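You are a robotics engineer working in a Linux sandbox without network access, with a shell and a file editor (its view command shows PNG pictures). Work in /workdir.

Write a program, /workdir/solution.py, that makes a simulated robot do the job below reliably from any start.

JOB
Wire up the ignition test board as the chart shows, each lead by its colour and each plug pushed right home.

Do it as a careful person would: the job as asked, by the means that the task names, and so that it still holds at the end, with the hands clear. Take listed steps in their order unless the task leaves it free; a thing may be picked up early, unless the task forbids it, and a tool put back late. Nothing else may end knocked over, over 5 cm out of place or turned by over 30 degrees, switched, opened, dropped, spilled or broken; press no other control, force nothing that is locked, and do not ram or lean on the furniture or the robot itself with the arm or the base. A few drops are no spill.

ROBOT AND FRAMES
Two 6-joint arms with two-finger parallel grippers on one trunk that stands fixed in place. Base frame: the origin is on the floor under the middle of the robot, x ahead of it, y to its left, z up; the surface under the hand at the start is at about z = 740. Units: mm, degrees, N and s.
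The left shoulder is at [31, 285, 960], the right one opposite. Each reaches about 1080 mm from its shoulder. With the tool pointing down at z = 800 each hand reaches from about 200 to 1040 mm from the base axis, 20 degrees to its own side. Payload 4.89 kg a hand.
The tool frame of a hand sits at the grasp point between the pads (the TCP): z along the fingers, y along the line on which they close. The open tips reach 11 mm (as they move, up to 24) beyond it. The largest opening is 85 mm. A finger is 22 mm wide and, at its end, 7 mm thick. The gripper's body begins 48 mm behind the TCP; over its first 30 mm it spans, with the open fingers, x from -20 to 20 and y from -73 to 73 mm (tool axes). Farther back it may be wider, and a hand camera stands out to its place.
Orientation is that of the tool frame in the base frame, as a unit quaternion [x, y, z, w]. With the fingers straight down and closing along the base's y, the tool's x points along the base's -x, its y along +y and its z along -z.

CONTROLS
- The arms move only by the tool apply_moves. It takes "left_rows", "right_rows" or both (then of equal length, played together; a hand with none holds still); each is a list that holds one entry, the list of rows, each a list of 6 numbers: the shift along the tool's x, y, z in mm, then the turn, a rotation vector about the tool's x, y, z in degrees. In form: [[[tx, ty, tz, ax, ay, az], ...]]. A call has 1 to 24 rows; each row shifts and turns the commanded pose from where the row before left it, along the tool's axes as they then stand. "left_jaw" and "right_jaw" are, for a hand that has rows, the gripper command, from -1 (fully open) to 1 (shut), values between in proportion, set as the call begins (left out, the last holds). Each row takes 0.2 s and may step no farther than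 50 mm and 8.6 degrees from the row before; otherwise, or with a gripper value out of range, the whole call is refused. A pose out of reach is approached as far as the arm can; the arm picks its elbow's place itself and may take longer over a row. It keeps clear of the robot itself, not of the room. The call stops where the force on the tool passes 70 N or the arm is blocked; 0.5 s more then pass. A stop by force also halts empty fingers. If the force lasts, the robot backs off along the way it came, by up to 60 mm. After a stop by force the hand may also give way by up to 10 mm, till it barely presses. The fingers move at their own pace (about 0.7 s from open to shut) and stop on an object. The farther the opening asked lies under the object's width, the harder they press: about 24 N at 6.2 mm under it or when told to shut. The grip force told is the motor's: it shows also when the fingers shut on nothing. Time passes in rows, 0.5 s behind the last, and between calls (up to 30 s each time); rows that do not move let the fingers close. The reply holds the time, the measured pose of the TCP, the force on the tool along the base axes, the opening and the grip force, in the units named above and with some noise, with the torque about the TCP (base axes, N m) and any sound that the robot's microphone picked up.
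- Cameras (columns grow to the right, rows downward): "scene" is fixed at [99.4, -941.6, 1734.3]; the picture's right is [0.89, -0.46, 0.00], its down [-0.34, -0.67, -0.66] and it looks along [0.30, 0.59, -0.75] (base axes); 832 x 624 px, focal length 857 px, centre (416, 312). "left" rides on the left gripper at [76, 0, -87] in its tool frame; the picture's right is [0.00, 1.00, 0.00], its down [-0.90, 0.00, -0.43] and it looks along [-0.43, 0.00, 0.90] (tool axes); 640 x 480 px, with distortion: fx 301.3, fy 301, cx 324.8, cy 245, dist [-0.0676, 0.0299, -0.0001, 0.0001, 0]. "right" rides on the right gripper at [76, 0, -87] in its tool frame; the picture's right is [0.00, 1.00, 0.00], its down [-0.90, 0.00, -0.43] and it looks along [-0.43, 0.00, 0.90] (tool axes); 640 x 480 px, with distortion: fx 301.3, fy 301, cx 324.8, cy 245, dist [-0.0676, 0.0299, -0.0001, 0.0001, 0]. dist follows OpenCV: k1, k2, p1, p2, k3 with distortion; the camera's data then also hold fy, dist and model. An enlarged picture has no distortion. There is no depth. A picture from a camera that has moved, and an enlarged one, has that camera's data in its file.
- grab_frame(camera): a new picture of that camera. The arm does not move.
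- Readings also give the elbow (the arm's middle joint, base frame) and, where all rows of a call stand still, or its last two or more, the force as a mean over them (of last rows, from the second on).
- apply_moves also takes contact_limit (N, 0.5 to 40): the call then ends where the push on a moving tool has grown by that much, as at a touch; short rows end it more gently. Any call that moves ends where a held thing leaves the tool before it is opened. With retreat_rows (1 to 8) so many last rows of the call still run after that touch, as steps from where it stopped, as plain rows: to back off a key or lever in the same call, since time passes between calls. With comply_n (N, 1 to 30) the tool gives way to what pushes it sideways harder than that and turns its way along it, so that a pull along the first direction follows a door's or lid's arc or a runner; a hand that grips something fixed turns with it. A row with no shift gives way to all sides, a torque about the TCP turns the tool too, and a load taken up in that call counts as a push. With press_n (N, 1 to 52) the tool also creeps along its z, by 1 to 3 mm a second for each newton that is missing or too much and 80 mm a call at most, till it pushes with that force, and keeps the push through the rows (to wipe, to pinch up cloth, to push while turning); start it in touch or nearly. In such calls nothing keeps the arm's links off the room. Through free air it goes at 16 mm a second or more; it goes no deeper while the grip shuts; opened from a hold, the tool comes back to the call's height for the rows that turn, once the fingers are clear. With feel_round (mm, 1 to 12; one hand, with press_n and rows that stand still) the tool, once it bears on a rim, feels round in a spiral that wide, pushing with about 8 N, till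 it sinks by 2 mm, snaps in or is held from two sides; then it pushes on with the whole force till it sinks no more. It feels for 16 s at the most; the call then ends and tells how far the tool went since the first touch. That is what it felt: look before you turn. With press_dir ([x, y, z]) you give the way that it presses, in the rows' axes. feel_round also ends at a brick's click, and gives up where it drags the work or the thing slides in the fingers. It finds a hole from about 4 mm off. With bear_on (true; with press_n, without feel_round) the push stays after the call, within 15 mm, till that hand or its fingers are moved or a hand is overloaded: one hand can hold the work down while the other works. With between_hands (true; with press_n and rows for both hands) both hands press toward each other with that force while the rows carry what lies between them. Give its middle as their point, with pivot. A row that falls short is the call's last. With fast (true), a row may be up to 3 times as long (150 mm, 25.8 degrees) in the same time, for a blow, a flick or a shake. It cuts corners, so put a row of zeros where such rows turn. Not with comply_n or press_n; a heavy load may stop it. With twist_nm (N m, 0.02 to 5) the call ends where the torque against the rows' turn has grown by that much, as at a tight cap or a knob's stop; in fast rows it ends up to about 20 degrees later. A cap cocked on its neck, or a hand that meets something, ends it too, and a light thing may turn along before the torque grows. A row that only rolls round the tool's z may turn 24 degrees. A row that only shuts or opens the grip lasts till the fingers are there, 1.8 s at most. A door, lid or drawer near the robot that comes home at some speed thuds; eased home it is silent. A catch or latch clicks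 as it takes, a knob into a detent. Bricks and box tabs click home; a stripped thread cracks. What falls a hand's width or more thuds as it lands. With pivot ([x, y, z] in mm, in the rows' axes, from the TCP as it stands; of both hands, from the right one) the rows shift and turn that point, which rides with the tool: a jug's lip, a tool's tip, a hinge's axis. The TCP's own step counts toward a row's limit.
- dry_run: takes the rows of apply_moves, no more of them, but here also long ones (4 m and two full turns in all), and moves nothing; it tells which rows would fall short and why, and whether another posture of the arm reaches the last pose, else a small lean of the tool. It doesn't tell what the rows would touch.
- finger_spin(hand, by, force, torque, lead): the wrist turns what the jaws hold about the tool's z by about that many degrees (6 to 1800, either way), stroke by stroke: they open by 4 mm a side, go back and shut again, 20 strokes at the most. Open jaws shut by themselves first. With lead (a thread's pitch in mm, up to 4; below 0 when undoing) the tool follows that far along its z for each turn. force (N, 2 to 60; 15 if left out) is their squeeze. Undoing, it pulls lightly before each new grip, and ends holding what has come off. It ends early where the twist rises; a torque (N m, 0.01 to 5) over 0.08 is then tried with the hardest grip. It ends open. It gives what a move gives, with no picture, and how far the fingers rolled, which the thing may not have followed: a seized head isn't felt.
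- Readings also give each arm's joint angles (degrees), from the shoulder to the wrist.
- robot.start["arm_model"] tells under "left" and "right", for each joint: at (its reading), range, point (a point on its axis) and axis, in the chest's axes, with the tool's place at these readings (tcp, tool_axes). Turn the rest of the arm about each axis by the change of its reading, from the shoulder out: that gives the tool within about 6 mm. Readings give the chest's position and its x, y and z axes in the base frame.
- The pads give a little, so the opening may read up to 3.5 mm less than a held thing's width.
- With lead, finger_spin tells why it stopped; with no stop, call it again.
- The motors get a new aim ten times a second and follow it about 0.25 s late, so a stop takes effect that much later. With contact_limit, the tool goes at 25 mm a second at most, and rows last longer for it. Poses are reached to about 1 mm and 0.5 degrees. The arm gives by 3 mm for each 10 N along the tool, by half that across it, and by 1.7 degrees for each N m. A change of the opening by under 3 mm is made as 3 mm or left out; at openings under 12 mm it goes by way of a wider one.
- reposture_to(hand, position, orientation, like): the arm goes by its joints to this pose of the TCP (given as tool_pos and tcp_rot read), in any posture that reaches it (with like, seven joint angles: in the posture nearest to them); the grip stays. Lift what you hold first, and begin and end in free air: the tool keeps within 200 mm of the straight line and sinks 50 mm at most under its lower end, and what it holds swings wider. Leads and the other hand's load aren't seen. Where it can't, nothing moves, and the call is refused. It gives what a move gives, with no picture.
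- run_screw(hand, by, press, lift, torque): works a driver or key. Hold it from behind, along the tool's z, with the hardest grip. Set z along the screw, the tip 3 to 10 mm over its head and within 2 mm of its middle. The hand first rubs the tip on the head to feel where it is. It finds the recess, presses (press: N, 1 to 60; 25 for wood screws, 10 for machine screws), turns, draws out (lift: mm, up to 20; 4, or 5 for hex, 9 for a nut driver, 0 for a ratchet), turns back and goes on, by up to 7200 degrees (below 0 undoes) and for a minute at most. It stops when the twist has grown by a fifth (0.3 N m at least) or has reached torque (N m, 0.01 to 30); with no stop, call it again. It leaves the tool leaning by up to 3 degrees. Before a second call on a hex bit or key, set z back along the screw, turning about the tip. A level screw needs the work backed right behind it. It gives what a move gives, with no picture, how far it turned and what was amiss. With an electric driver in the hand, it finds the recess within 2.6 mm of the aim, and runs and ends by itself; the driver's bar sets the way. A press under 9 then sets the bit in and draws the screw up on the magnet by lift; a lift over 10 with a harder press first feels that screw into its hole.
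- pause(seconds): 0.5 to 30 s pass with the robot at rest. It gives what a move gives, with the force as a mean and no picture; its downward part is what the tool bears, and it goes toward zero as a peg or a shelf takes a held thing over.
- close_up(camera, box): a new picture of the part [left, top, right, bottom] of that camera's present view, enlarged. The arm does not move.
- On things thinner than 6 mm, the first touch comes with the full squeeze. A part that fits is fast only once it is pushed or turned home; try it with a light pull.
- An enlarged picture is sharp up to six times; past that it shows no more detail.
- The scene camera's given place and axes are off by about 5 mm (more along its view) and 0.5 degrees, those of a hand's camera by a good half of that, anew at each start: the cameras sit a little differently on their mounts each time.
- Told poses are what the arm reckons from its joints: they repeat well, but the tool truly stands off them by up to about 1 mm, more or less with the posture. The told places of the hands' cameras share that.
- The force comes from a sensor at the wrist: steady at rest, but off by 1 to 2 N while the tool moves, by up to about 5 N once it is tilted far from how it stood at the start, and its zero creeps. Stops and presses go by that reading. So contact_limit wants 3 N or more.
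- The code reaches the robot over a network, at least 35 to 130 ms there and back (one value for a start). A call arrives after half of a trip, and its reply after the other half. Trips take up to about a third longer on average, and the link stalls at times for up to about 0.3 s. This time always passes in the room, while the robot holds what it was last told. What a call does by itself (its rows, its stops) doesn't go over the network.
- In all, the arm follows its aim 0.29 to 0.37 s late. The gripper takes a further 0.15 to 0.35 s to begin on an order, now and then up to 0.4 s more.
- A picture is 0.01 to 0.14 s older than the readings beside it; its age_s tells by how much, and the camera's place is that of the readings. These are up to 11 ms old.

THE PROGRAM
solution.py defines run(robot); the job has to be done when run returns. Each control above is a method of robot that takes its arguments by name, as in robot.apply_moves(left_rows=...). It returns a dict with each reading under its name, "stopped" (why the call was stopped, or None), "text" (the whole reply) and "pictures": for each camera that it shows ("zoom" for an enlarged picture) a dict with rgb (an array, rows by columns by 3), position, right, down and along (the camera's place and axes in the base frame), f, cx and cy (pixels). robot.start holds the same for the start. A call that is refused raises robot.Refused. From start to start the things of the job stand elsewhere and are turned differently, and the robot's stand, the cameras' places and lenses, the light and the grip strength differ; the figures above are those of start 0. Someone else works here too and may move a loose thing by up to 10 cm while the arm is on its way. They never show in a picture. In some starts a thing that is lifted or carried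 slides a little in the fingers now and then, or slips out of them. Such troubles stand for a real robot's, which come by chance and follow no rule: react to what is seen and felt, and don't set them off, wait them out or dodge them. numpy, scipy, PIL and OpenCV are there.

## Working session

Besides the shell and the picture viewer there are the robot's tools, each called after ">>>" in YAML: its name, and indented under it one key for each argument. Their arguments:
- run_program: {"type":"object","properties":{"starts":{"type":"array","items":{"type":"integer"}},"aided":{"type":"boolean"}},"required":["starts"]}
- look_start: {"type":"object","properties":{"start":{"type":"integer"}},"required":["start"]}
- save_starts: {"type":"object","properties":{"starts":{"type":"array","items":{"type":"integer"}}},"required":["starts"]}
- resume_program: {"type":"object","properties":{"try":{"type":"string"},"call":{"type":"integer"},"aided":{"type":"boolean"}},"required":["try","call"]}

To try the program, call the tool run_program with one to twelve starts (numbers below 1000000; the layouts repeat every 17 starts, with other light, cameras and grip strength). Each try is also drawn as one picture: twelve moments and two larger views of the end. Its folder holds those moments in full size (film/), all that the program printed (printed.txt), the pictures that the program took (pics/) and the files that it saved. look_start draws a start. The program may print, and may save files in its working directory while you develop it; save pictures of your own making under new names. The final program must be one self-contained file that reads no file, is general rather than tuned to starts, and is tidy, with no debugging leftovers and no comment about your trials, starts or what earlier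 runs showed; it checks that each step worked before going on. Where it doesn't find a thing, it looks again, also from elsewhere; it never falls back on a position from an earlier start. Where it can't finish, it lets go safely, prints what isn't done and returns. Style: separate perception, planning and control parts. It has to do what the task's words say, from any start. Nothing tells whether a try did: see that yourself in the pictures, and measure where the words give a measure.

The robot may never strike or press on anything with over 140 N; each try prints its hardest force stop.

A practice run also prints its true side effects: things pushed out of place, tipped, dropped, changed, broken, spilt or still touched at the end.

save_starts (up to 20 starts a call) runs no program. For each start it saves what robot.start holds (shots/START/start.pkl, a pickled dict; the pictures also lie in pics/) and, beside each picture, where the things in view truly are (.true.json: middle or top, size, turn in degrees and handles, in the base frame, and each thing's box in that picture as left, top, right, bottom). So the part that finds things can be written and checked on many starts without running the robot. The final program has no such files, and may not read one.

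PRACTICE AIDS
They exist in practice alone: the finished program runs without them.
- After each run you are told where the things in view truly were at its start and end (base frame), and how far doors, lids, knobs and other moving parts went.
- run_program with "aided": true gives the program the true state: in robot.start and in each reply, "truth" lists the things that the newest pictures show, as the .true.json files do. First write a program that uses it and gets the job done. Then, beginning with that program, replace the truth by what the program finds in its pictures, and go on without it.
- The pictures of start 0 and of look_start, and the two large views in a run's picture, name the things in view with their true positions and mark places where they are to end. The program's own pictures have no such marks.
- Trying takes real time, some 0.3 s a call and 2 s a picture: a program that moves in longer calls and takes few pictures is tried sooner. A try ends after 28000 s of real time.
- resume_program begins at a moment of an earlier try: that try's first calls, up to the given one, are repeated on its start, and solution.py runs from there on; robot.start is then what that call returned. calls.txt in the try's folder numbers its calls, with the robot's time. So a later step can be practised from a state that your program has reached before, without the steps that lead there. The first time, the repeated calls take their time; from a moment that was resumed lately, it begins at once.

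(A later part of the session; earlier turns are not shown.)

```bash
cd /workdir; cat src/a_head.py src/b_view.py src/c_board.py
```

```text
"""Wire up the ignition test board as its chart shows.

Each plug is taken off the bench with a leaning hand, turned upright, lined up over its socket with
both hand cameras and pushed in until it snaps.  Units: mm, degrees, N.
"""
from collections import Counter
from dataclasses import dataclass, replace
from functools import cache, cached_property, lru_cache
from itertools import chain, islice, product

import cv2
import numpy as np
from scipy import ndimage
from scipy.optimize import least_squares
from scipy.spatial.transform import Rotation

# ======================================================================================
# The job and its parts
# ======================================================================================

# The sockets as labelled, with their distance along the row from its left end.
SOCKETS = {
    "COIL IN": 0.0, "CDI COIL": 85.0, "CDI KEY": 125.0, "CDI PULSE": 165.0, "SWITCH OFF": 240.0,
    "STATOR PULSE": 330.0, "STATOR CHARGE": 370.0, "REGULATOR AC": 460.0, "REGULATOR DC": 500.0,
    "BATTERY PLUS": 605.0,
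}
# The rows of the chart.
WIRING = {
    "yellow": ("CDI COIL", "COIL IN"),
    "black": ("CDI KEY", "SWITCH OFF"),
    "blue": ("STATOR PULSE", "CDI PULSE"),
    "green": ("STATOR CHARGE", "REGULATOR AC"),
    "red": ("REGULATOR DC", "BATTERY PLUS"),
}
BENCH_Z = 740.0
SOCKET_Z = BENCH_Z + 44.0
HOLE_R = 2.6

# A plug along its own axis, measured from the middle of the barrel towards the pin.
BARREL_R, BARREL_END, PIN_R, PIN_TIP, CONE_END = 6.0, 12.0, 2.0, 24.0, -22.0
WIRE_R, WIRE_LENGTH = 1.6, 275.0
HOME_DEPTH = 11.0   # how far the pin's tip is under the socket's face when the plug is home

# The gripper in its tool frame.
PAD_TIP, PAD_HALF_WIDTH = 23.7, 11.0
HANDS = ("left", "right")
UP = np.array([0.0, 0.0, 1.0])


def other(hand):
    return "right" if hand == "left" else "left"


def unit(v):
    v = np.asarray(v, float)
    return v / np.maximum(np.linalg.norm(v, axis=-1, keepdims=True), 1e-9)


def heading(yaw):
    return np.array([np.cos(np.radians(yaw)), np.sin(np.radians(yaw)), 0.0])


def yaw_of(v):
    return float(np.degrees(np.arctan2(v[1], v[0])))


def turned(v, yaw):
    return Rotation.from_euler("z", yaw, degrees=True).apply(v)


def wrap(angle):
    return (angle + 180.0) % 360.0 - 180.0


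def ramp(x, low, high):
    """0 at low, 1 at high, straight between."""
    return np.clip((x - low) / (high - low), 0.0, 1.0)


# ======================================================================================
# Perception: pictures and cameras
# ======================================================================================

@dataclass
class Mount:
    """What is learnt about one hand camera: its error in its own axes, and its white."""
    shift: np.ndarray
    turn: np.ndarray
    white: np.ndarray


def colour_classes(rgb):
    """Soft masks of the leads' colours and of brass in a white-balanced picture."""
    rgb = cv2.GaussianBlur(rgb.astype(np.float32), (0, 0), 0.7)
    logs = np.log(rgb + 8)
    red, blue = logs[..., 0] - logs[..., 1], logs[..., 2] - logs[..., 1]
    grey = rgb.mean(2)
    light = np.log((grey + 8) / float(np.percentile(grey[::4, ::4], 60) + 8))
    golden = ramp(red, -0.15, -0.02) * ramp(red, 0.45, 0.32)
    bluish = ramp(blue - red, 0.1, 0.6) * ramp(blue, 0.1, 0.28)
    beside_blue = ramp(cv2.dilate(bluish, np.ones((3, 3), np.uint8)), 0.3, 0.8)
    return {
        "yellow": ramp(-blue, 0.46, 0.95) * golden,
        "brass": ramp(-blue, 0.24, 0.5) * golden,
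        "red": ramp(red, 0.33, 0.7) * ramp(blue, -0.42, -0.27),
        "green": ramp(-red, 0.0, 0.38) * ramp(-blue, -0.05, 0.12),
        "blue": bluish,
        "black": (ramp(blue - red - 0.22 * np.maximum(light, -0.8), -0.19, 0.02) * ramp(light, 0.35, 0.05)
                  * ramp(np.hypot(red, blue - 0.03), 0.36, 0.22) * (1 - beside_blue)),
    }


class View:
    """One picture with its camera model."""

    def __init__(self, picture, hand, mount):
        self.hand, self.mount = hand, mount
        self.raw = np.asarray(picture["rgb"], np.uint8)
        self.size = np.array(self.raw.shape[1::-1])
        self.focal = np.array([picture["f"], picture.get("fy", picture["f"])], float)
        self.centre = np.array([picture["cx"], picture["cy"]], float)
        self.k1, self.k2 = np.asarray(picture.get("dist", (0.0, 0.0)), float)[:2]
        self.told_position = np.array(picture["position"], float)
        axes = np.column_stack([picture[k] for k in ("right", "down", "along")])
        self.told_axes = Rotation.from_matrix(axes).as_matrix()
        self.use_mount(mount.shift, mount.turn)
        self.hidden = np.zeros(self.raw.shape[:2], np.uint8)

    @property
    def rgb(self):
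        return self.raw.astype(np.float32)

    def use_mount(self, shift, turn):
        self.position = self.told_position + self.told_axes @ shift
        self.axes = self.told_axes @ Rotation.from_rotvec(turn, degrees=True).as_matrix()

    def project(self, points):
        q = (np.asarray(points, float) - self.position) @ self.axes
        n = q[..., :2] / np.maximum(q[..., 2:], 1e-3)
        r2 = np.minimum((n * n).sum(-1, keepdims=True), 4.0)
        return n * (1 + self.k1 * r2 + self.k2 * r2 * r2) * self.focal + self.centre

    def rays(self, pixels):
        bent = (np.asarray(pixels, float) - self.centre) / self.focal
        n = bent
        for _ in range(8):
            r2 = (n * n).sum(-1, keepdims=True)
            n = bent / (1 + self.k1 * r2 + self.k2 * r2 * r2)
        return unit(np.concatenate([n, np.ones_like(n[..., :1])], -1) @ self.axes.T)

    def on_level(self, pixels, z):
        rays = self.rays(pixels)
        return self.position + rays * (z - self.position[2]) / np.minimum(rays[..., 2:], -1e-3)

    def shows(self, pixels, margin=1.0):
        return np.all((pixels >= margin) & (pixels <= self.size - 1 - margin), axis=-1)

    def pixels_per_mm(self, point):
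        return self.focal[0] / max((point - self.position) @ self.axes[:, 2], 1.0)

    def offset_to(self, point, pixel):
        """The shift of the camera that would make the point appear at that pixel."""
        ray, sight = self.rays(pixel), point - self.position
        return sight - (sight @ ray) * ray

    def hide(self, balls):
        """Disregard what the picture shows where these balls (x, y, z, radius) are."""
        for ball in balls:
            if (ball[:3] - self.position) @ self.axes[:, 2] > 1.5 * ball[3]:
                middle = tuple(int(round(x)) for x in self.project(ball[:3]))
                cv2.circle(self.hidden, middle, int(ball[3] * self.pixels_per_mm(ball[:3])), 1, -1)

    @cached_property
    def classes(self):
        return {name: np.uint8(255 * mask + 0.5) for name, mask in colour_classes(self.rgb / self.mount.white).items()}

    @lru_cache(maxsize=36)
    def blurred(self, colour, level):
        pair = np.dstack([self.classes[colour], self.classes["brass"]]) * np.float32(1 / 255)
        pair = cv2.GaussianBlur(pair, (0, 0), 2 ** (level / 4))
        pair[self.hidden > 0] = np.nan
        return pair

    def likeness(self, colour, blur, place):
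        """For each pixel, how much it looks like that lead, and how much like a brass pin (0 to 1).

        The blur is in mm at the distance of the place."""
        return self.blurred(colour, int(np.clip(round(4 * np.log2(blur * self.pixels_per_mm(place))), -4, 20)))

    @lru_cache(maxsize=24)
    def patches(self, colour, size):
        """How much each pixel stands out as the middle of a patch or line of that colour and width."""
        place = self.on_level(self.size * [0.5, 0.35], BENCH_Z)
        inner, outer = (self.likeness(colour, share * size, place)[..., 0] for share in (0.25, 0.9))
        return inner - outer

    def sample(self, image, points):
        """The image's values at points in the room, NaN outside the picture."""
        pixels = self.project(points).astype(np.float32)
        flat = pixels.reshape(-1, 2)
        padded = np.resize(flat, (-(-len(flat) // 1024), 1024, 2))
        values = cv2.remap(image, padded, None, cv2.INTER_LINEAR,
                           borderMode=cv2.BORDER_CONSTANT, borderValue=(np.nan,) * 4)
        return values.reshape((-1,) + image.shape[2:])[:len(flat)].reshape(pixels.shape[:-1] + image.shape[2:])


def level_grid(centre, half_x, half_y, step):
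    """Points of a level rectangle round a centre; rows run along x, columns along y."""
    xs, ys = np.arange(-half_x, half_x + step / 2, step), np.arange(-half_y, half_y + step / 2, step)
    gx, gy = np.meshgrid(xs, ys, indexing="ij")
    return np.stack([gx, gy, np.zeros_like(gx)], -1) + centre


def peaks(score, floor, window):
    """Index pairs of the local maxima above a floor, the highest first."""
    found = np.argwhere((score >= ndimage.maximum_filter(score, window)) & (score > floor))
    return found[np.argsort(-score[tuple(found.T)])]


def known_mean(values, least=1):
    """The mean over the first axis of what isn't NaN, as if at least so many were known."""
    values = np.array(values)
    return np.nan_to_num(values).sum(0) / np.maximum(np.isfinite(values).sum(0), least)


# ======================================================================================
# Perception: the board
# ======================================================================================

@dataclass
class Board:
    """The row of sockets: where the first one is, and the yaw of the way from front to back."""
    origin: np.ndarray
    yaw: float

    @cached_property
    def axes(self):
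        """Columns: along the row, from front to back, up."""
        return np.column_stack([heading(self.yaw - 90), heading(self.yaw), UP])

    def place(self, along, back, z):
        return np.r_[(self.origin + self.axes @ [along, back, 0])[:2], z]

    def socket(self, name):
        return self.place(SOCKETS[name], 0, self.origin[2])

    def local(self, points):
        return (points - self.origin) @ self.axes


def spot_holes(view):
    """Places at socket height that look like a small dark hole in a bright face."""
    grid = level_grid(np.r_[view.position[:2], SOCKET_Z], 380, 450, 1.0)
    picture = view.rgb.mean(2)
    grey = np.nan_to_num(np.vstack([view.sample(picture, strip) for strip in np.array_split(grid, 8)]))
    smooth = cv2.GaussianBlur(grey, (0, 0), 1.0)
    rings = np.zeros((19, 19), np.uint8)
    for radius, angle in product((6, 8.5), np.arange(12) * np.pi / 6):
        rings[9 + round(radius * np.cos(angle)), 9 + round(radius * np.sin(angle))] = 1
    darkest = cv2.erode(smooth, rings)
    score = (darkest - smooth) / (darkest + 15) * (darkest > 0.9 * np.median(grey[grey > 0]))
    return np.array([grid[i, j] for i, j in peaks(score, 0.15, 7)[:40]]).reshape(-1, 3)


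def match_board(spots):
    """The board whose sockets best match the spots, or None."""
    offsets = np.array(list(SOCKETS.values()))
    gaps = offsets[None] - offsets[:, None]
    best, best_score = None, 5.0
    for a in spots:
        for b in spots:
            length = np.linalg.norm(b - a)
            if length < 70 or b[1] >= a[1]:
                continue
            along = (b - a) / length
            for first in np.nonzero(np.abs(gaps - length) < 4 + 0.03 * length)[0]:
                origin = a - offsets[first] * along
                misses = np.linalg.norm(origin + offsets[:, None, None] * along - spots, axis=2).min(1)
                score = np.exp(-(misses / 9) ** 2).sum()
                if score > best_score:
                    best, best_score = Board(origin, yaw_of(along) + 90), score
    return best


def find_hole(view, guess, reach):
    """The pixel of the hole's middle, if a clean hole shows within reach of the guess."""
    step = 0.25
    grid = level_grid(guess, reach + 8, reach + 8, step)
    grey = view.sample(view.rgb.mean(2), grid)
    if np.isnan(grey).mean() > 0.3:
        return None
    grey = np.nan_to_num(grey)
    blur = max(0.6, 0.8 / view.pixels_per_mm(guess))
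    smooth = cv2.GaussianBlur(grey, (0, 0), blur / step)
    ring = HOLE_R + 1.6 + 1.5 * blur
    round_about = np.array([np.roll(smooth, (round(ring / step * np.cos(a)), round(ring / step * np.sin(a))), (0, 1))
                            for a in np.arange(16) * np.pi / 8])
    inside = cv2.GaussianBlur(grey, (0, 0), 1.4 / step)
    score = (round_about.min(0) - inside) / (round_about.max(0) + 15)
    score[np.linalg.norm(grid - guess, axis=2) > reach] = 0
    index = np.unravel_index(np.argmax(score), score.shape)
    if score[index] < 0.1:
        return None
    middle = grid[index]
    for _ in range(3):
        offset = (grid - middle)[..., :2]
        radius = np.linalg.norm(offset, axis=2)
        rim = (radius > ring - 0.6) & (radius < ring + 0.6)
        terms = np.dstack([offset, np.ones_like(radius)])
        face = terms @ np.linalg.lstsq(terms[rim], grey[rim], rcond=None)[0]
        weight = ramp(1 - grey / np.maximum(face, 1), 0.08, 0.3) * (radius < ring - 0.3)
        if weight.sum() * step ** 2 < 6:
            return None
        middle = (grid * weight[..., None]).sum((0, 1)) / weight.sum()
    return view.project(middle)


def calibrate(views, board, mounts, reach):
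    """Fit the board's place and the hand cameras' mounts to the holes in the views.

    Returns the board and the number of holes that agree with the fit for each hand."""
    seen = [(view, name, pixel) for view in views for name in SOCKETS
            for pixel in [find_hole(view, board.socket(name), reach)] if pixel is not None]

    def unpack(x):
        for view in views:
            own = x[4:10] if view.hand == "left" else x[10:16]
            view.use_mount(own[:3], own[3:])
        return Board(x[:3].copy(), x[3])

    def misses(x):
        fitted = unpack(x)
        return np.array([(view.project(fitted.socket(name)) - pixel) / view.pixels_per_mm(fitted.socket(name))
                         for view, name, pixel in seen]).reshape(-1, 2)

    spread = np.tile([4.0, 4.0, 8.0, 0.6, 0.6, 0.6], 2)
    start = np.concatenate([board.origin, [board.yaw]] + [np.r_[mounts[h].shift, mounts[h].turn] for h in HANDS])
    x = least_squares(lambda x: np.r_[misses(x).ravel() / 0.5, x[4:] / spread, (x[2] - SOCKET_Z) / 0.5],
                      start, loss="soft_l1").x
    good = np.linalg.norm(misses(x), axis=1) < 1.5
    board = unpack(x)
    counts = {}
    for hand, own in zip(HANDS, (x[4:10], x[10:16])):
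        mounts[hand].shift, mounts[hand].turn = own[:3], own[3:]
        faces = [view.sample(view.rgb, board.socket(name) + 8 * board.axes[:, 0] * [[1], [-1]])
                 for (view, name, _), ok in zip(seen, good) if ok and view.hand == hand]
        counts[hand] = len(faces)
        if faces:
            faces = np.concatenate(faces)
            mounts[hand].white = np.nanmedian(faces / faces[:, 1:2], axis=0)
    return board, counts
```

```bash
cd /workdir; cat src/d_leads.py
```

```text
# ======================================================================================
# Perception: plugs and wires
# ======================================================================================

PLUG_SEEN = 0.24   # the least score of a real plug
HELD_SEEN = 0.15   # and of one that the fingers half hide
WIRE_STEP = 5.0


@dataclass(frozen=True)
class Plug:
    """The middle of a plug's barrel and the way its pin points."""
    colour: str
    centre: np.ndarray
    axis: np.ndarray
    score: float = 1.0

    def point(self, along):
        return self.centre + along * self.axis

    @property
    def tilt(self):
        """How far the pin points under the level."""
        return float(np.degrees(np.arcsin(np.clip(-self.axis[2], -1, 1))))

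    def overlaps(self, plug):
        offset = self.centre - plug.centre
        return np.linalg.norm(offset) < 26 and np.linalg.norm(np.cross(offset, plug.axis)) < 10

    def into_frame(self, origin, axes):
        return replace(self, centre=(self.centre - origin) @ axes, axis=self.axis @ axes)

    def out_of_frame(self, origin, axes):
        return replace(self, centre=origin + axes @ self.centre, axis=axes @ self.axis)


@dataclass(frozen=True)
class Crossing:
    """Where a lead passes over or under the lead of that colour."""
    along: int     # mm from the front of the barrel
    colour: str
    on_top: bool
    side: float    # 1 if, towards the plug, the other lead goes on to the left; else -1


@dataclass(frozen=True)
class End:
    """A loose end of a lead: its plug, points of the wire from there on, and its crossings in their order."""
    plug: Plug
    wire: np.ndarray
    crossings: tuple = ()

    @property
    def balls(self):
        plug = [np.r_[self.plug.point(along), radius] for along, radius in
                ((-17, 3.5), (-8, BARREL_R), (0, BARREL_R), (8, BARREL_R), (16, PIN_R), (22, PIN_R))]
        return np.vstack([plug, np.column_stack([self.wire, np.full(len(self.wire), WIRE_R)])])

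    @cached_property
    def course(self):
        """Points a millimetre apart along the barrel and the wire."""
        corners = np.vstack([self.plug.point(BARREL_END), self.wire])
        lengths = np.r_[0, np.cumsum(np.linalg.norm(np.diff(corners, axis=0), axis=1))]
        points = np.column_stack([np.interp(np.arange(lengths[-1]), lengths, column) for column in corners.T])
        return ndimage.gaussian_filter1d(points, 2, axis=0, mode="nearest")


def seated_plug(colour, socket, proud=0.0):
    return Plug(colour, socket + (PIN_TIP - HOME_DEPTH + proud) * UP, -UP)


# A plug's outline.  Each row: place along the axis, place across it, the radius of the rim it lies on
# (0 on a side), the outward direction along and across, the class (0 lead, 1 brass) and a weight.
OUTLINE = np.array([(along, side * across, rim, out_along, side * out_across, kind, weight) for side in (-1, 1)
                    for along, across, rim, out_along, out_across, kind, weight in
                    [(t, BARREL_R, 0, 0, 1, 0, 1.0) for t in (-10, -6, -2, 2, 6, 10)]
                    + [(BARREL_END, w, BARREL_R, 1, 0, 0, 1.2) for w in (3.4, 4.6)]
                    + [(-BARREL_END, 5.0, BARREL_R, -1, 0, 0, 0.7), (-16, 3.4, 0, 0, 1, 0, 0.6), (-20, 2.6, 0, 0, 1, 0, 0.6)]
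                    + [(t, PIN_R, 0, 0, 1, 1, 1.2) for t in (15.5, 18, 20, 22)]
                    + [(PIN_TIP, 0.5, 0, 1, 0, 1, 0.8)]])
# Points on the axis.  Each row: place along it, the class, and the weight for or against that class.
SPINE = np.array([(-8, 0, 1), (0, 0, 1), (8, 0, 1), (-17, 0, 1), (-25, 0, 0.7), (18, 1, 1), (21.5, 1, 1),
                  (21, 0, -1), (28, 0, -1), (31, 0, -1)], float)


def plug_scores(views, colour, centres, axes, width, pin_shows=True):
    """How well each plug pose fits the views, about 0.5 at best; width is the edge's softness in mm."""
    outline, spine = (rows if pin_shows else rows[rows[:, 0] <= BARREL_END] for rows in (OUTLINE, SPINE))
    along, across, rim, out_along, out_across, kind, weight = outline.T
    brass_is_lead = (colour == "yellow") & (spine[:, 0] == 21)
    signed = np.r_[weight, spine[:, 2] * (1 - 0.7 * brass_is_lead) * 0.4 * width]
    total, weights = np.zeros(len(centres)), np.zeros(len(centres))
    for view in views:
        if not view.shows(view.project(centres[0]), -60):
            continue
        likeness = view.likeness(colour, 0.6 * width, centres[0])
        sight = unit(centres - view.position)
        side = unit(np.cross(axes, sight))
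        away, onward = np.cross(side, axes), np.cross(sight, side)
        bulge = -np.sign((sight * axes).sum(1))[:, None] * out_along * np.sqrt(np.maximum(rim ** 2 - across ** 2, 0))
        edge = (centres[:, None] + along[:, None] * axes[:, None] + across[:, None] * side[:, None]
                + bulge[..., None] * away[:, None])
        outward = width * (out_along[:, None] * onward[:, None] + out_across[:, None] * side[:, None])
        contrast = view.sample(likeness, edge - outward) - view.sample(likeness, edge + outward)
        middle = view.sample(likeness, centres[:, None] + spine[:, :1] * axes[:, None])
        values = np.hstack([contrast[:, np.arange(len(kind)), kind.astype(int)],
                            middle[:, np.arange(len(spine)), spine[:, 1].astype(int)]])
        total += np.nan_to_num(values) @ signed
        weights += np.isfinite(values) @ np.abs(signed)
    return total / np.maximum(weights, 0.7 * weight.sum())


def best_plug(views, colour, centres, axes, width, prior):
    """The best of all pairings of a centre with an axis."""
    centres, axes = np.repeat(centres, len(axes), 0), np.tile(axes, (len(centres), 1))
    merit = plug_scores(views, colour, centres, axes, width) - prior(centres, axes)
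    best = np.argmax(merit)
    return Plug(colour, centres[best], axes[best], float(merit[best]))


def refine_plug(views, plug, stages, prior):
    """Search round a plug pose; each stage gives the edge width, and the spread in place and direction."""
    rng = np.random.default_rng(0)
    mean = np.r_[plug.centre, plug.axis]
    for width, reach, swing in stages:
        spread = np.diag([reach ** 2] * 3 + [np.radians(swing) ** 2] * 3)
        for _ in range(6):
            trials = rng.multivariate_normal(mean, spread, 200)
            trials[0] = mean
            centres, axes = trials[:, :3], unit(trials[:, 3:])
            merit = plug_scores(views, plug.colour, centres, axes, width) - prior(centres, axes)
            best = np.hstack([centres, axes])[np.argsort(-merit)[:20]]
            spread = (best - mean).T @ (best - mean) / len(best) + 1e-8 * np.eye(6)
            mean = best.mean(0)
    centre, axis = mean[:3], unit(mean[3:])
    return Plug(plug.colour, centre, axis, float(plug_scores(views, plug.colour, centre[None], axis[None], 1.2)[0]))


def lowest_point(centres, axes):
    rim = centres[..., 2] - BARREL_END * np.abs(axes[..., 2]) - BARREL_R * np.sqrt(1 - np.minimum(axes[..., 2] ** 2, 1))
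    return np.minimum(rim, centres[..., 2] + (PIN_TIP - 1.5) * axes[..., 2] - 1.5)


def resting_prior(centres, axes):
    """A loose plug is never under the bench top, and mostly lies flat on it."""
    above = lowest_point(centres, axes) - BENCH_Z
    return 0.03 * np.maximum(-above, 0) + 0.04 * np.tanh(np.maximum(above, 0) / 8) + 0.03 * np.tanh(np.abs(axes[:, 2]) / 0.4)


def barrel_spots(views, colour, room):
    """Places where the views agree on a patch of the colour as big as a barrel, the clearest first."""
    heights = BENCH_Z + np.arange(BARREL_R, 110, 2.0)
    spots = []
    for view in views:
        for pixel in peaks(np.nan_to_num(view.patches(colour, 2 * BARREL_R)), 0.18, 13)[:25, ::-1]:
            places = view.on_level(np.tile(pixel, (len(heights), 1)), heights[:, None])
            clarity = known_mean([v.sample(v.patches(colour, 2 * BARREL_R), places) for v in views], min(len(views), 1.5))
            clarity = (clarity - 0.03 * np.tanh((heights - heights[0]) / 8)) * room.may_hold_loose_plug(colour, places)
            spots.append((clarity.max(), places[np.argmax(clarity)]))
    kept = []
    for clarity, place in sorted(spots, key=lambda spot: room.doubt(colour, spot[1]) - spot[0]):
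        if clarity > 0.12 and all(np.linalg.norm(place - k) > 14 for k in kept):
            kept.append(place)
    return kept[:7]


def barrel_contrasts(views, plug):
    """How clearly both long sides of the barrel stand out in each view that shows them, the clearest first."""
    line = plug.point(np.arange(-10, 11, 4)[:, None])
    contrasts = []
    for view in views:
        sides = np.multiply.outer([[1], [-1]], unit(np.cross(plug.axis, plug.centre - view.position)))
        likeness = view.likeness(plug.colour, 0.7, plug.centre)
        inner, outer = (view.sample(likeness, line + radius * sides)[..., 0] for radius in (BARREL_R - 1.7, BARREL_R + 1.7))
        contrasts.append((inner - outer).min(0).mean())
    return sorted(filter(np.isfinite, contrasts), reverse=True)


def is_loose_plug(views, plug, room):
    """Tells a plug from a wire by its barrel; among the board's coloured parts, two views must show that well."""
    if plug.score < PLUG_SEEN or not room.may_hold_loose_plug(plug.colour, plug.centre[None])[0]:
        return False
    contrasts = barrel_contrasts(views, plug)
    if room.is_on_bench(plug.centre):
        return len(contrasts) > 0 and contrasts[0] > 0.2
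    return len(contrasts) > 1 and contrasts[1] > 0.4 and plug.score > 1.3 * PLUG_SEEN


def find_plugs(views, colour, room):
    """The loose plugs of a colour in the views, the surest first.  The wire helps to tell which way one points."""
    def sureness(plug):
        return plug.score - room.doubt(colour, plug.centre)

    directions = np.array([np.cos(tilt) * heading(yaw) - np.sin(tilt) * UP
                           for tilt in np.radians([0, 25, 55]) for yaw in range(0, 360, 15)])
    seeds = [best_plug(views, colour, level_grid(spot, 3, 3, 3).reshape(-1, 3), directions, 2.4,
                       lambda centres, axes: 0.5 * resting_prior(centres, axes))
             for spot in barrel_spots(views, colour, room)]
    fits = [refine_plug(views, replace(seed, axis=seed.axis * [way, way, 1]), [(2.0, 2.5, 9), (1.2, 1.2, 5)], resting_prior)
            for seed in sorted(seeds, key=sureness, reverse=True)[:4] if seed.score > 0.15 for way in (1, -1)]
    fits = [plug for plug in fits if is_loose_plug(views, plug, room)]
    plugs = []
    for plug in sorted(fits, key=lambda fit: sureness(fit) + 0.02 * len(trace_wire(views, fit, 35)), reverse=True):
        if not any(plug.overlaps(p) for p in plugs):
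            plugs.append(plug)
    return plugs


def track_plug(view, plug, reach, swing):
    """Where a close view from above shows a loose plug that may have slid or swung a little."""
    def prior(centres, axes):
        return (0.01 * np.abs(centres[:, 2] - plug.centre[2]) + 0.3 * np.abs(axes[:, 2] - plug.axis[2])
                + 0.002 * np.linalg.norm(centres - plug.centre, axis=1))

    axes = turned(plug.axis, np.linspace(-swing, swing, 11))
    rough = best_plug([view], plug.colour, level_grid(plug.centre, reach, reach, 2).reshape(-1, 3), axes, 2.0, prior)
    return refine_plug([view], rough, [(1.4, 1.2, 5), (0.7, 0.5, 2)], prior)


def fit_held_plug(views, plug, closing, reach, swing):
    """Where the views show a plug that may have slid or turned between pads that close along closing."""
    def prior(centres, axes):
        shift = centres - plug.centre
        return (0.008 * (shift @ closing) ** 2 + 10 * (axes @ closing) ** 2
                + 0.003 * np.linalg.norm(shift, axis=1) + 0.05 * np.linalg.norm(axes - plug.axis, axis=1))

    plane = np.array([plug.axis, np.cross(closing, plug.axis), closing])
    centres = plug.centre + level_grid(np.zeros(3), reach, reach, 1.0).reshape(-1, 3) @ plane
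    axes = Rotation.from_rotvec(np.outer(np.arange(-swing, swing + 1, 4), closing), degrees=True).apply(plug.axis)
    rough = best_plug(views, plug.colour, centres, axes, 1.4, prior)
    return refine_plug(views, rough, [(1.0, 0.8, 3), (0.5, 0.4, 1.5)], prior)


def standing_height(views, colour, socket):
    """How far a plug stands proud of its socket, or None if none of that colour is seen in it."""
    heights = np.arange(-2, HOME_DEPTH + 1, 0.25)
    offsets = level_grid(np.zeros(3), 1.5, 1.5, 0.75).reshape(-1, 3)
    centres = (seated_plug(colour, socket).centre + heights[:, None, None] * UP + offsets).reshape(-1, 3)
    scores = plug_scores(views, colour, centres, np.tile(-UP, (len(centres), 1)), 0.8, pin_shows=False)
    scores = (scores.reshape(len(heights), -1) - 0.03 * (offsets ** 2).sum(1)).max(1)
    return float(heights[np.argmax(scores)]) if scores.max() > PLUG_SEEN else None


def trace_wire(views, plug, length):
    """Points of the wire from a plug onwards, as far as the views bear it out (a beam search)."""
    ring = np.arange(10) * np.pi / 5
    bends = np.vstack([[0, 0]] + [size * np.column_stack([np.cos(ring), np.sin(ring)]) for size in (0.1, 0.26)])
    starts = level_grid(plug.point(CONE_END), 1, 1, 1).reshape(-1, 1, 3)
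    paths, ways, gains = starts, np.tile(-plug.axis, (len(starts), 1)), np.zeros((len(starts), 1))
    merit = np.zeros(len(starts))
    for _ in range(int(length / WIRE_STEP)):
        side = unit(np.cross(ways, [0.02, 0.01, 1]))
        onward = unit(ways[:, None] + bends[:, :1] * side[:, None] + bends[:, 1:] * np.cross(side, ways)[:, None])
        points = paths[:, -1:] + WIRE_STEP * onward
        points[..., 2] = np.maximum(points[..., 2], BENCH_Z + WIRE_R)
        onward = unit(points - paths[:, -1:])
        gain = known_mean([np.clip(v.sample(v.patches(plug.colour, 2 * WIRE_R), points), 0, 0.3) for v in views],
                          min(len(views), 1.5))
        total = (merit[:, None] + gain - 0.9 * ((onward - ways[:, None]) ** 2).sum(2)
                 - 0.015 * np.tanh((points[..., 2] - BENCH_Z - WIRE_R) / 5)).ravel()
        order = np.argsort(-total)[:1500]
        cells = np.round(np.hstack([points.reshape(-1, 3) / [1.2, 1.2, 2], onward.reshape(-1, 3) / 0.15])[order])
        keep = order[np.sort(np.unique(cells, axis=0, return_index=True)[1])[:200]]
        parent = keep // len(bends)
        paths = np.concatenate([paths[parent], points.reshape(-1, 1, 3)[keep]], 1)
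        gains = np.hstack([gains[parent], gain.reshape(-1, 1)[keep]])
        ways, merit = onward.reshape(-1, 3)[keep], total[keep]
    return paths[0, :np.argmax(np.cumsum(gains[0] - 0.07)) + 1]


def find_lead(views, colour, room):
    """The lead's loose ends.  A doubtful plug counts only if a wire of its colour leaves it."""
    wanted = len(room.empty_sockets(colour))
    ends = []
    for plug in find_plugs(views, colour, room):
        if len(ends) < wanted:
            wire = trace_wire(views, plug, 200)
            if len(wire) * WIRE_STEP > 45 or plug.score > 1.6 * PLUG_SEEN:
                ends.append(End(plug, wire))
    return ends


def interruption(views, end, along, crossed):
    """How far a lead takes on the crossed lead's colour near that point of its course (0 to 1), or NaN if unseen."""
    def shade(view, wire):
        values = view.sample(view.rgb, wire)
        values = values[np.isfinite(values[:, 0])]
        return np.median(values, axis=0) if len(values) > 3 else np.full(3, np.nan)

    stretch = np.arange(max(along - 9, 0), min(along + 10, len(end.course)))
    leeway = ramp(stretch, 24, 40)[:, None] * unit(np.cross(np.gradient(end.course, axis=0)[stretch], UP))
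    band = end.course[stretch] + np.multiply.outer(np.linspace(-1.5, 1.5, 7), leeway)
    changes = []
    for view in views:
        own = shade(view, end.wire)
        towards = shade(view, crossed.wire) - own
        changes.append(((view.sample(view.rgb, band) - own) @ towards / (towards @ towards + 1)).min(0).max())
    changes = list(filter(np.isfinite, changes))
    return np.median(changes) if changes else np.nan


def find_crossings(views, end, others):
    """Where this end crosses other leads.  The one that takes on the other's colour there lies under."""
    crossings = []
    for crossed in others:
        distances = np.linalg.norm(end.course[:, None, :2] - crossed.course[:, :2], axis=2)
        nearest = distances.argmin(1)
        own_way, their_way = np.gradient(end.course, axis=0), np.gradient(crossed.course, axis=0)[nearest]
        aside = np.cross(their_way, end.course - crossed.course[nearest])[:, 2]
        for i in np.nonzero((aside[:-1] * aside[1:] < 0) & (distances.min(1)[:-1] < 1.5))[0]:
            verdict = interruption(views, crossed, nearest[i], end) - interruption(views, end, i, crossed)
            if abs(verdict) > 0.35 and not any(c.colour == crossed.plug.colour and abs(c.along - i) < 15 for c in crossings):
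                side = np.sign(np.cross(own_way[i], their_way[i])[2] * (own_way[i] @ their_way[i]))
                crossings.append(Crossing(int(i), crossed.plug.colour, bool(verdict > 0), side))
    return tuple(sorted(crossings, key=lambda crossing: crossing.along))
```

```bash
cd /workdir; cat src/e_motion.py
```

```text
# ======================================================================================
# Planning: poses, arms and clearance
# ======================================================================================

WRIST = 242.0   # how far behind the TCP the wrist's last two axes meet
CAMERA_PLACE = np.array([76.0, 0.0, -87.0])
CAMERA_CLEAR_VIEW = unit([-0.21, 0.0, 0.98])   # the middle of what the fingers leave free
TRAVEL_Z = BENCH_Z + 230       # over the arches of the leads that are plugged in
LOW_TRAVEL_Z = BENCH_Z + 125   # over the leads that lie before the board


@dataclass(frozen=True)
class Pose:
    """A tool pose with a level closing line.

    At yaw 0 the camera is on the robot's side; a positive pitch swings the fingers forward."""
    position: np.ndarray
    yaw: float = 0.0
    pitch: float = 0.0

    @cached_property
    def axes(self):
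        forward, sin, cos = heading(self.yaw), np.sin(np.radians(self.pitch)), np.cos(np.radians(self.pitch))
        return np.column_stack([-cos * forward - sin * UP, heading(self.yaw + 90), sin * forward - cos * UP])

    def moved(self, shift):
        return replace(self, position=self.position + shift)

    def at_height(self, z):
        return replace(self, position=np.r_[self.position[:2], z])


def pose_with(tool_point, place, yaw, pitch):
    """The pose that puts a point given in the tool frame at a place in the room."""
    return Pose(place - Pose(place, yaw, pitch).axes @ tool_point, yaw, pitch)


def pose_looking_at(target, distance, yaw, pitch):
    return pose_with(CAMERA_PLACE + distance * CAMERA_CLEAR_VIEW, target, yaw, pitch)


def interpolate(start, waypoints, step, turn):
    """Evenly spaced poses from start through the waypoints."""
    poses = []
    for goal in waypoints:
        shift, yaw, pitch = goal.position - start.position, goal.yaw - start.yaw, goal.pitch - start.pitch
        count = int(np.ceil(max(np.linalg.norm(shift) / step, np.hypot(yaw, pitch) / turn, 1) - 1e-6))
        poses += [Pose(start.position + t * shift, start.yaw + t * yaw, start.pitch + t * pitch)
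                  for t in np.arange(1, count + 1) / count]
        start = goal
    return poses


class ArmModel:
    """Forward and inverse kinematics from the robot's own description of an arm."""

    def __init__(self, model, chest):
        self.moving = [i for i, axis in enumerate(model["axis"]) if np.any(axis)]
        self.rest = np.array(model["at"])[self.moving]
        self.limits = np.array(model["range"])[self.moving]
        self.points = np.array(model["point"])[self.moving] + chest
        self.joint_axes = unit(np.array(model["axis"])[self.moving])
        self.tcp, self.tool = np.array(model["tcp"]) + chest, np.array(model["tool_axes"]).T

    def forward(self, joints):
        """The TCP, the tool's axes, and a point and the direction of each joint's axis."""
        turns = Rotation.from_rotvec(self.joint_axes * (joints - self.rest)[:, None], degrees=True).as_matrix()
        rotation, shift, points, axes = np.eye(3), np.zeros(3), [], []
        for point, axis, turn in zip(self.points, self.joint_axes, turns):
            points.append(rotation @ point + shift)
            axes.append(rotation @ axis)
            rotation = rotation @ turn
            shift = points[-1] - rotation @ point
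        return rotation @ self.tcp + shift, rotation @ self.tool, np.array(points), np.array(axes)

    def inverse(self, pose, joints):
        """Joint angles close to the given ones that reach the pose, or None."""
        start, goal_axes = joints, pose.axes
        for _ in range(8):
            tcp, tool, points, axes = self.forward(joints)
            error = np.r_[(pose.position - tcp) / 300, 0.5 * np.cross(tool.T, goal_axes.T).sum(0)]
            if np.linalg.norm(error) < 5e-3:
                return joints if np.abs(joints - start).max() < 30 else None
            jacobian = np.vstack([np.cross(axes, tcp - points).T / 300, axes.T])
            joints = joints + np.degrees(np.linalg.solve(jacobian.T @ jacobian + 1e-4 * np.eye(6), jacobian.T @ error))
        return None

    def joints_for(self, pose):
        """The joint angles for an upright pose in the posture that the arm starts in."""
        joints = self.rest
        for step in interpolate(Pose(self.tcp), [pose], 30, 12):
            joints = self.inverse(step, joints)
        return joints

    def joint_slack(self, joints):
        """How many degrees the joints are from their ends, from a folded or straight elbow and a straight wrist."""
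        return min((joints - self.limits[:, 0]).min() - 3, (self.limits[:, 1] - joints).min() - 3,
                   joints[2] - 20, 157 - joints[2], abs(joints[4]) - 12, 168 - abs(joints[4]))

    def balls(self, joints):
        """Balls (x, y, z, radius) that cover the shoulder, the upper arm, the forearm and the wrist."""
        tcp, tool, points, axes = self.forward(joints)
        elbow = points[2] - axes[1] * ((points[2] - points[1]) @ axes[1])
        parts = ((points[1::-1], 75), (np.linspace(points[1], elbow, 9), 60), (np.linspace(points[2], points[3], 6), 60),
                 ([points[4], tcp - WRIST * tool[:, 2]], 61))
        return [np.column_stack([centres, np.full(len(centres), radius)]) for centres, radius in parts]


@cache
def finger_balls(opening):
    """Balls that cover the two fingers and their links, in the tool frame."""
    inner = opening / 2
    tip = PAD_TIP - 13 * (opening / 85) ** 2.2
    one = [(x, inner + 4, tip - 4, 4) for x in (-7, 0, 7)]
    one += [(x, inner + 7, tip - back, 7) for x in (-4.5, 4.5) for back in (12, 21, 30)]
    one += [(x, inner + out, tip - back, 9) for x in (-5, 5) for out, back in ((17, 35), (24, 40), (33, 49))]
    one += [(0, 0.5 * inner + 42, -44, 11), (0, 0.2 * inner + 54, -66, 12)]
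    one += [(x, 0.5 * inner + 18, -38, 12) for x in (-8, 8)]
    one = np.array(one, float)
    return np.vstack([one, one * [1, -1, 1, 1]])


HAND_BALLS = np.array([(0, -22, -66, 24), (0, 22, -66, 24), (0, 0, -105, 40), (0, 0, -145, 44), (0, 0, -190, 46),
                       (45, 0, -112, 20), (80, 0, -100, 27)], float)


def placed(balls, pose):
    return np.column_stack([balls[:, :3] @ pose.axes.T + pose.position, balls[:, 3]])


def hand_balls(pose, opening):
    return placed(np.vstack([HAND_BALLS, finger_balls(opening)]), pose)


# The board's plate, its socket blocks and its parts: from and to along the row, front to back, and top.
BOARD_BOXES = np.array([
    (-58, 678, -36, 104, -31), (-20, 20, -27, 13, 0), (65, 185, -27, 13, 0), (220, 260, -27, 13, 0),
    (310, 390, -27, 13, 0), (440, 520, -27, 13, 0), (585, 625, -27, 13, 0),
    (-36, 36, 18, 92, 0), (80, 170, 13, 74, -4), (222, 258, 18, 56, 8), (310, 390, 13, 92, -6),
    (450, 510, 13, 72, -2), (558, 652, 15, 72, 30)], float)
BENCH_FRONT = -290.0
CHART_FOOT, CHART_LEAN = 100.0, np.radians(25)   # nothing is moved behind this slope


class Room:
    """What the arms must keep clear of."""

    def __init__(self, arm_bases):
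        self.arm_bases = arm_bases
        self.board = None
        self.plugged = {}    # socket name: colour
        self.phantoms = []   # what looked like a plug from afar, but not from close by
        self.tried = {"grasp": [], "pinch": []}   # places where a lead was reached for

    def empty_sockets(self, colour):
        return [name for name in WIRING[colour] if name not in self.plugged]

    def times_tried(self, kind, place):
        return sum(np.linalg.norm(earlier - place) < 9 for earlier in self.tried[kind])

    def is_phantom(self, colour, place):
        return any(p.colour == colour and np.linalg.norm((p.centre - place)[:2]) < 15 for p in self.phantoms)

    def is_on_bench(self, place):
        return place[2] < BENCH_Z + 28 and self.board.local(place)[1] < BOARD_BOXES[0, 2]

    def doubt(self, colour, place):
        """How much less a plug's score counts at this place."""
        return 0.3 * self.is_phantom(colour, place) + 0.15 * (not self.is_on_bench(place))

    def may_hold_loose_plug(self, colour, points):
        """Whether each point is near the board, outside its parts and away from that lead's plugged end."""
        u, v, _ = self.board.local(points).T
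        free = self.clearance(np.column_stack([points, np.zeros(len(points))])) > 1
        for name in WIRING[colour]:
            free &= (np.hypot(u - SOCKETS[name], v) > 22) | (name not in self.plugged)
        return free & (u > -270) & (u < 870) & (v > BENCH_FRONT + 14) & (points[:, 2] < BENCH_Z + 110)

    def clearance(self, balls):
        """The gap from each ball to the board, its plugs and the chart."""
        if self.board is None:
            return balls[:, 2] - balls[:, 3] - (BENCH_Z + 150)
        u, v, z = self.board.local(balls[:, :3]).T
        boxes = np.vstack([BOARD_BOXES] + [(SOCKETS[s] - 6, SOCKETS[s] + 6, -6, 6, 45) for s in self.plugged]).T[..., None]
        outside = np.array([np.maximum(boxes[0] - u, u - boxes[1]), np.maximum(boxes[2] - v, v - boxes[3]), z - boxes[4]])
        to_boxes = np.linalg.norm(np.maximum(outside, 0), axis=0) + np.minimum(outside.max(0), 0)
        to_chart = (CHART_FOOT - v) * np.cos(CHART_LEAN) + (balls[:, 2] - BENCH_Z) * np.sin(CHART_LEAN)
        return np.minimum(to_boxes.min(0), to_chart) - balls[:, 3]

    def elbow_room(self, pose):
        """A quick guess at how much nearer to an arm's base the wrist could be."""
        wrist = pose.position - WRIST * pose.axes[:, 2]
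        return np.linalg.norm((self.arm_bases - wrist)[:, :2], axis=1).min() - 298

    def hand_gap(self, pose, opening):
        """The hand's least gap to the board, the chart and (but for the fingers) the bench."""
        hand, fingers = placed(HAND_BALLS, pose), placed(finger_balls(opening), pose)
        gaps = self.clearance(np.vstack([hand + [0, 0, 0, 5], fingers]))
        return min(gaps.min(), (hand[:, 2] - hand[:, 3]).min() - BENCH_Z - 5)

    def gripping_gap(self, pose, opening):
        """The same for a hand that is lowered by feel, so that its fingertips may meet a top."""
        return self.hand_gap(pose.moved(2 * UP), opening)


def gap_between(balls, others):
    if not len(others):
        return np.inf
    return (np.linalg.norm(balls[:, None, :3] - others[:, :3], axis=2) - balls[:, 3:] - others[:, 3]).min()


@dataclass(frozen=True)
class ArmState:
    hand: str
    pose: Pose
    joints: np.ndarray
    opening: float


class Router:
    """Finds ways for one arm that keep it clear of the room, of itself and of the other arm."""

    def __init__(self, models, room):
        self.models, self.room = models, room

    def body(self, state):
        return np.vstack(self.models[state.hand].balls(state.joints) + [hand_balls(state.pose, state.opening)])

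    def slacks(self, state, obstacle):
        """The room to spare in each respect; none should be negative."""
        model, hand = self.models[state.hand], hand_balls(state.pose, state.opening)
        shoulder, upper_arm, forearm, wrist = model.balls(state.joints)
        lower_arm = np.vstack([forearm, wrist])
        return np.array([
            model.joint_slack(state.joints),
            self.room.hand_gap(state.pose, state.opening),
            min(self.room.clearance(lower_arm).min(), (lower_arm[:, 2] - lower_arm[:, 3]).min() - BENCH_Z) - 8,
            gap_between(np.vstack([shoulder, upper_arm, lower_arm, hand]), obstacle) - 22,
            gap_between(hand, shoulder[:1]) - 70,
            gap_between(wrist, upper_arm) - 25,
            np.hypot(wrist[:, 0], wrist[:, 1]).min() - 190])

    def follow(self, state, waypoints, obstacle=()):
        """The arm's state at the end of the waypoints, or None if the way isn't open.

        An arm that is already too near to something may go on if it gets no nearer."""
        least = np.minimum(self.slacks(state, obstacle) - 0.5, 0)
        for pose in interpolate(state.pose, waypoints, 30, 12):
            state = replace(state, pose=pose, joints=self.models[state.hand].inverse(pose, state.joints))
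            if state.joints is None or np.any(self.slacks(state, obstacle) < least):
                return None
        return state

    def ways_up(self, pose):
        """Poses by which a hand may rise from a pose, or come down to it, without sweeping through leads."""
        yield pose.at_height(max(pose.position[2], TRAVEL_Z))
        if self.room.board and pose.position[2] < TRAVEL_Z and self.room.board.local(pose.position)[1] < -90:
            yield pose.at_height(max(pose.position[2], LOW_TRAVEL_Z))

    def route(self, state, goal, obstacle=()):
        """Waypoints to the goal that pass over the leads, and the state there; or None."""
        for up in self.ways_up(state.pose):
            risen = self.follow(state, [up], obstacle)
            for down in self.ways_up(goal) if risen else ():
                for across in ways_across(up, down):
                    reached = self.follow(risen, across + [down, goal], obstacle)
                    if reached:
                        return [up] + across + [down, goal], reached
        return None


def ways_across(start, goal):
    """Lists of waypoints between two raised poses: straight, higher, or farther from the shoulders."""
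    low = [pose for pose in (start, goal) if pose.position[2] < TRAVEL_Z]
    if len(low) != 1:
        yield []
    (x, y, _), yaw = (start.position + goal.position) / 2, (start.yaw + goal.yaw) / 2
    for pose in low:
        yield [Pose(np.array([max(pose.position[0], 340), 0.5 * pose.position[1], TRAVEL_Z]), pose.yaw, 0.5 * pose.pitch)]
    yield [Pose(np.array([max(x, 450), y, TRAVEL_Z + 30]), yaw, 0)]
    yield [Pose(np.r_[max(p.position[0], 450), p.position[1], TRAVEL_Z + 50], p.yaw, 0) for p in (start, goal)]
```

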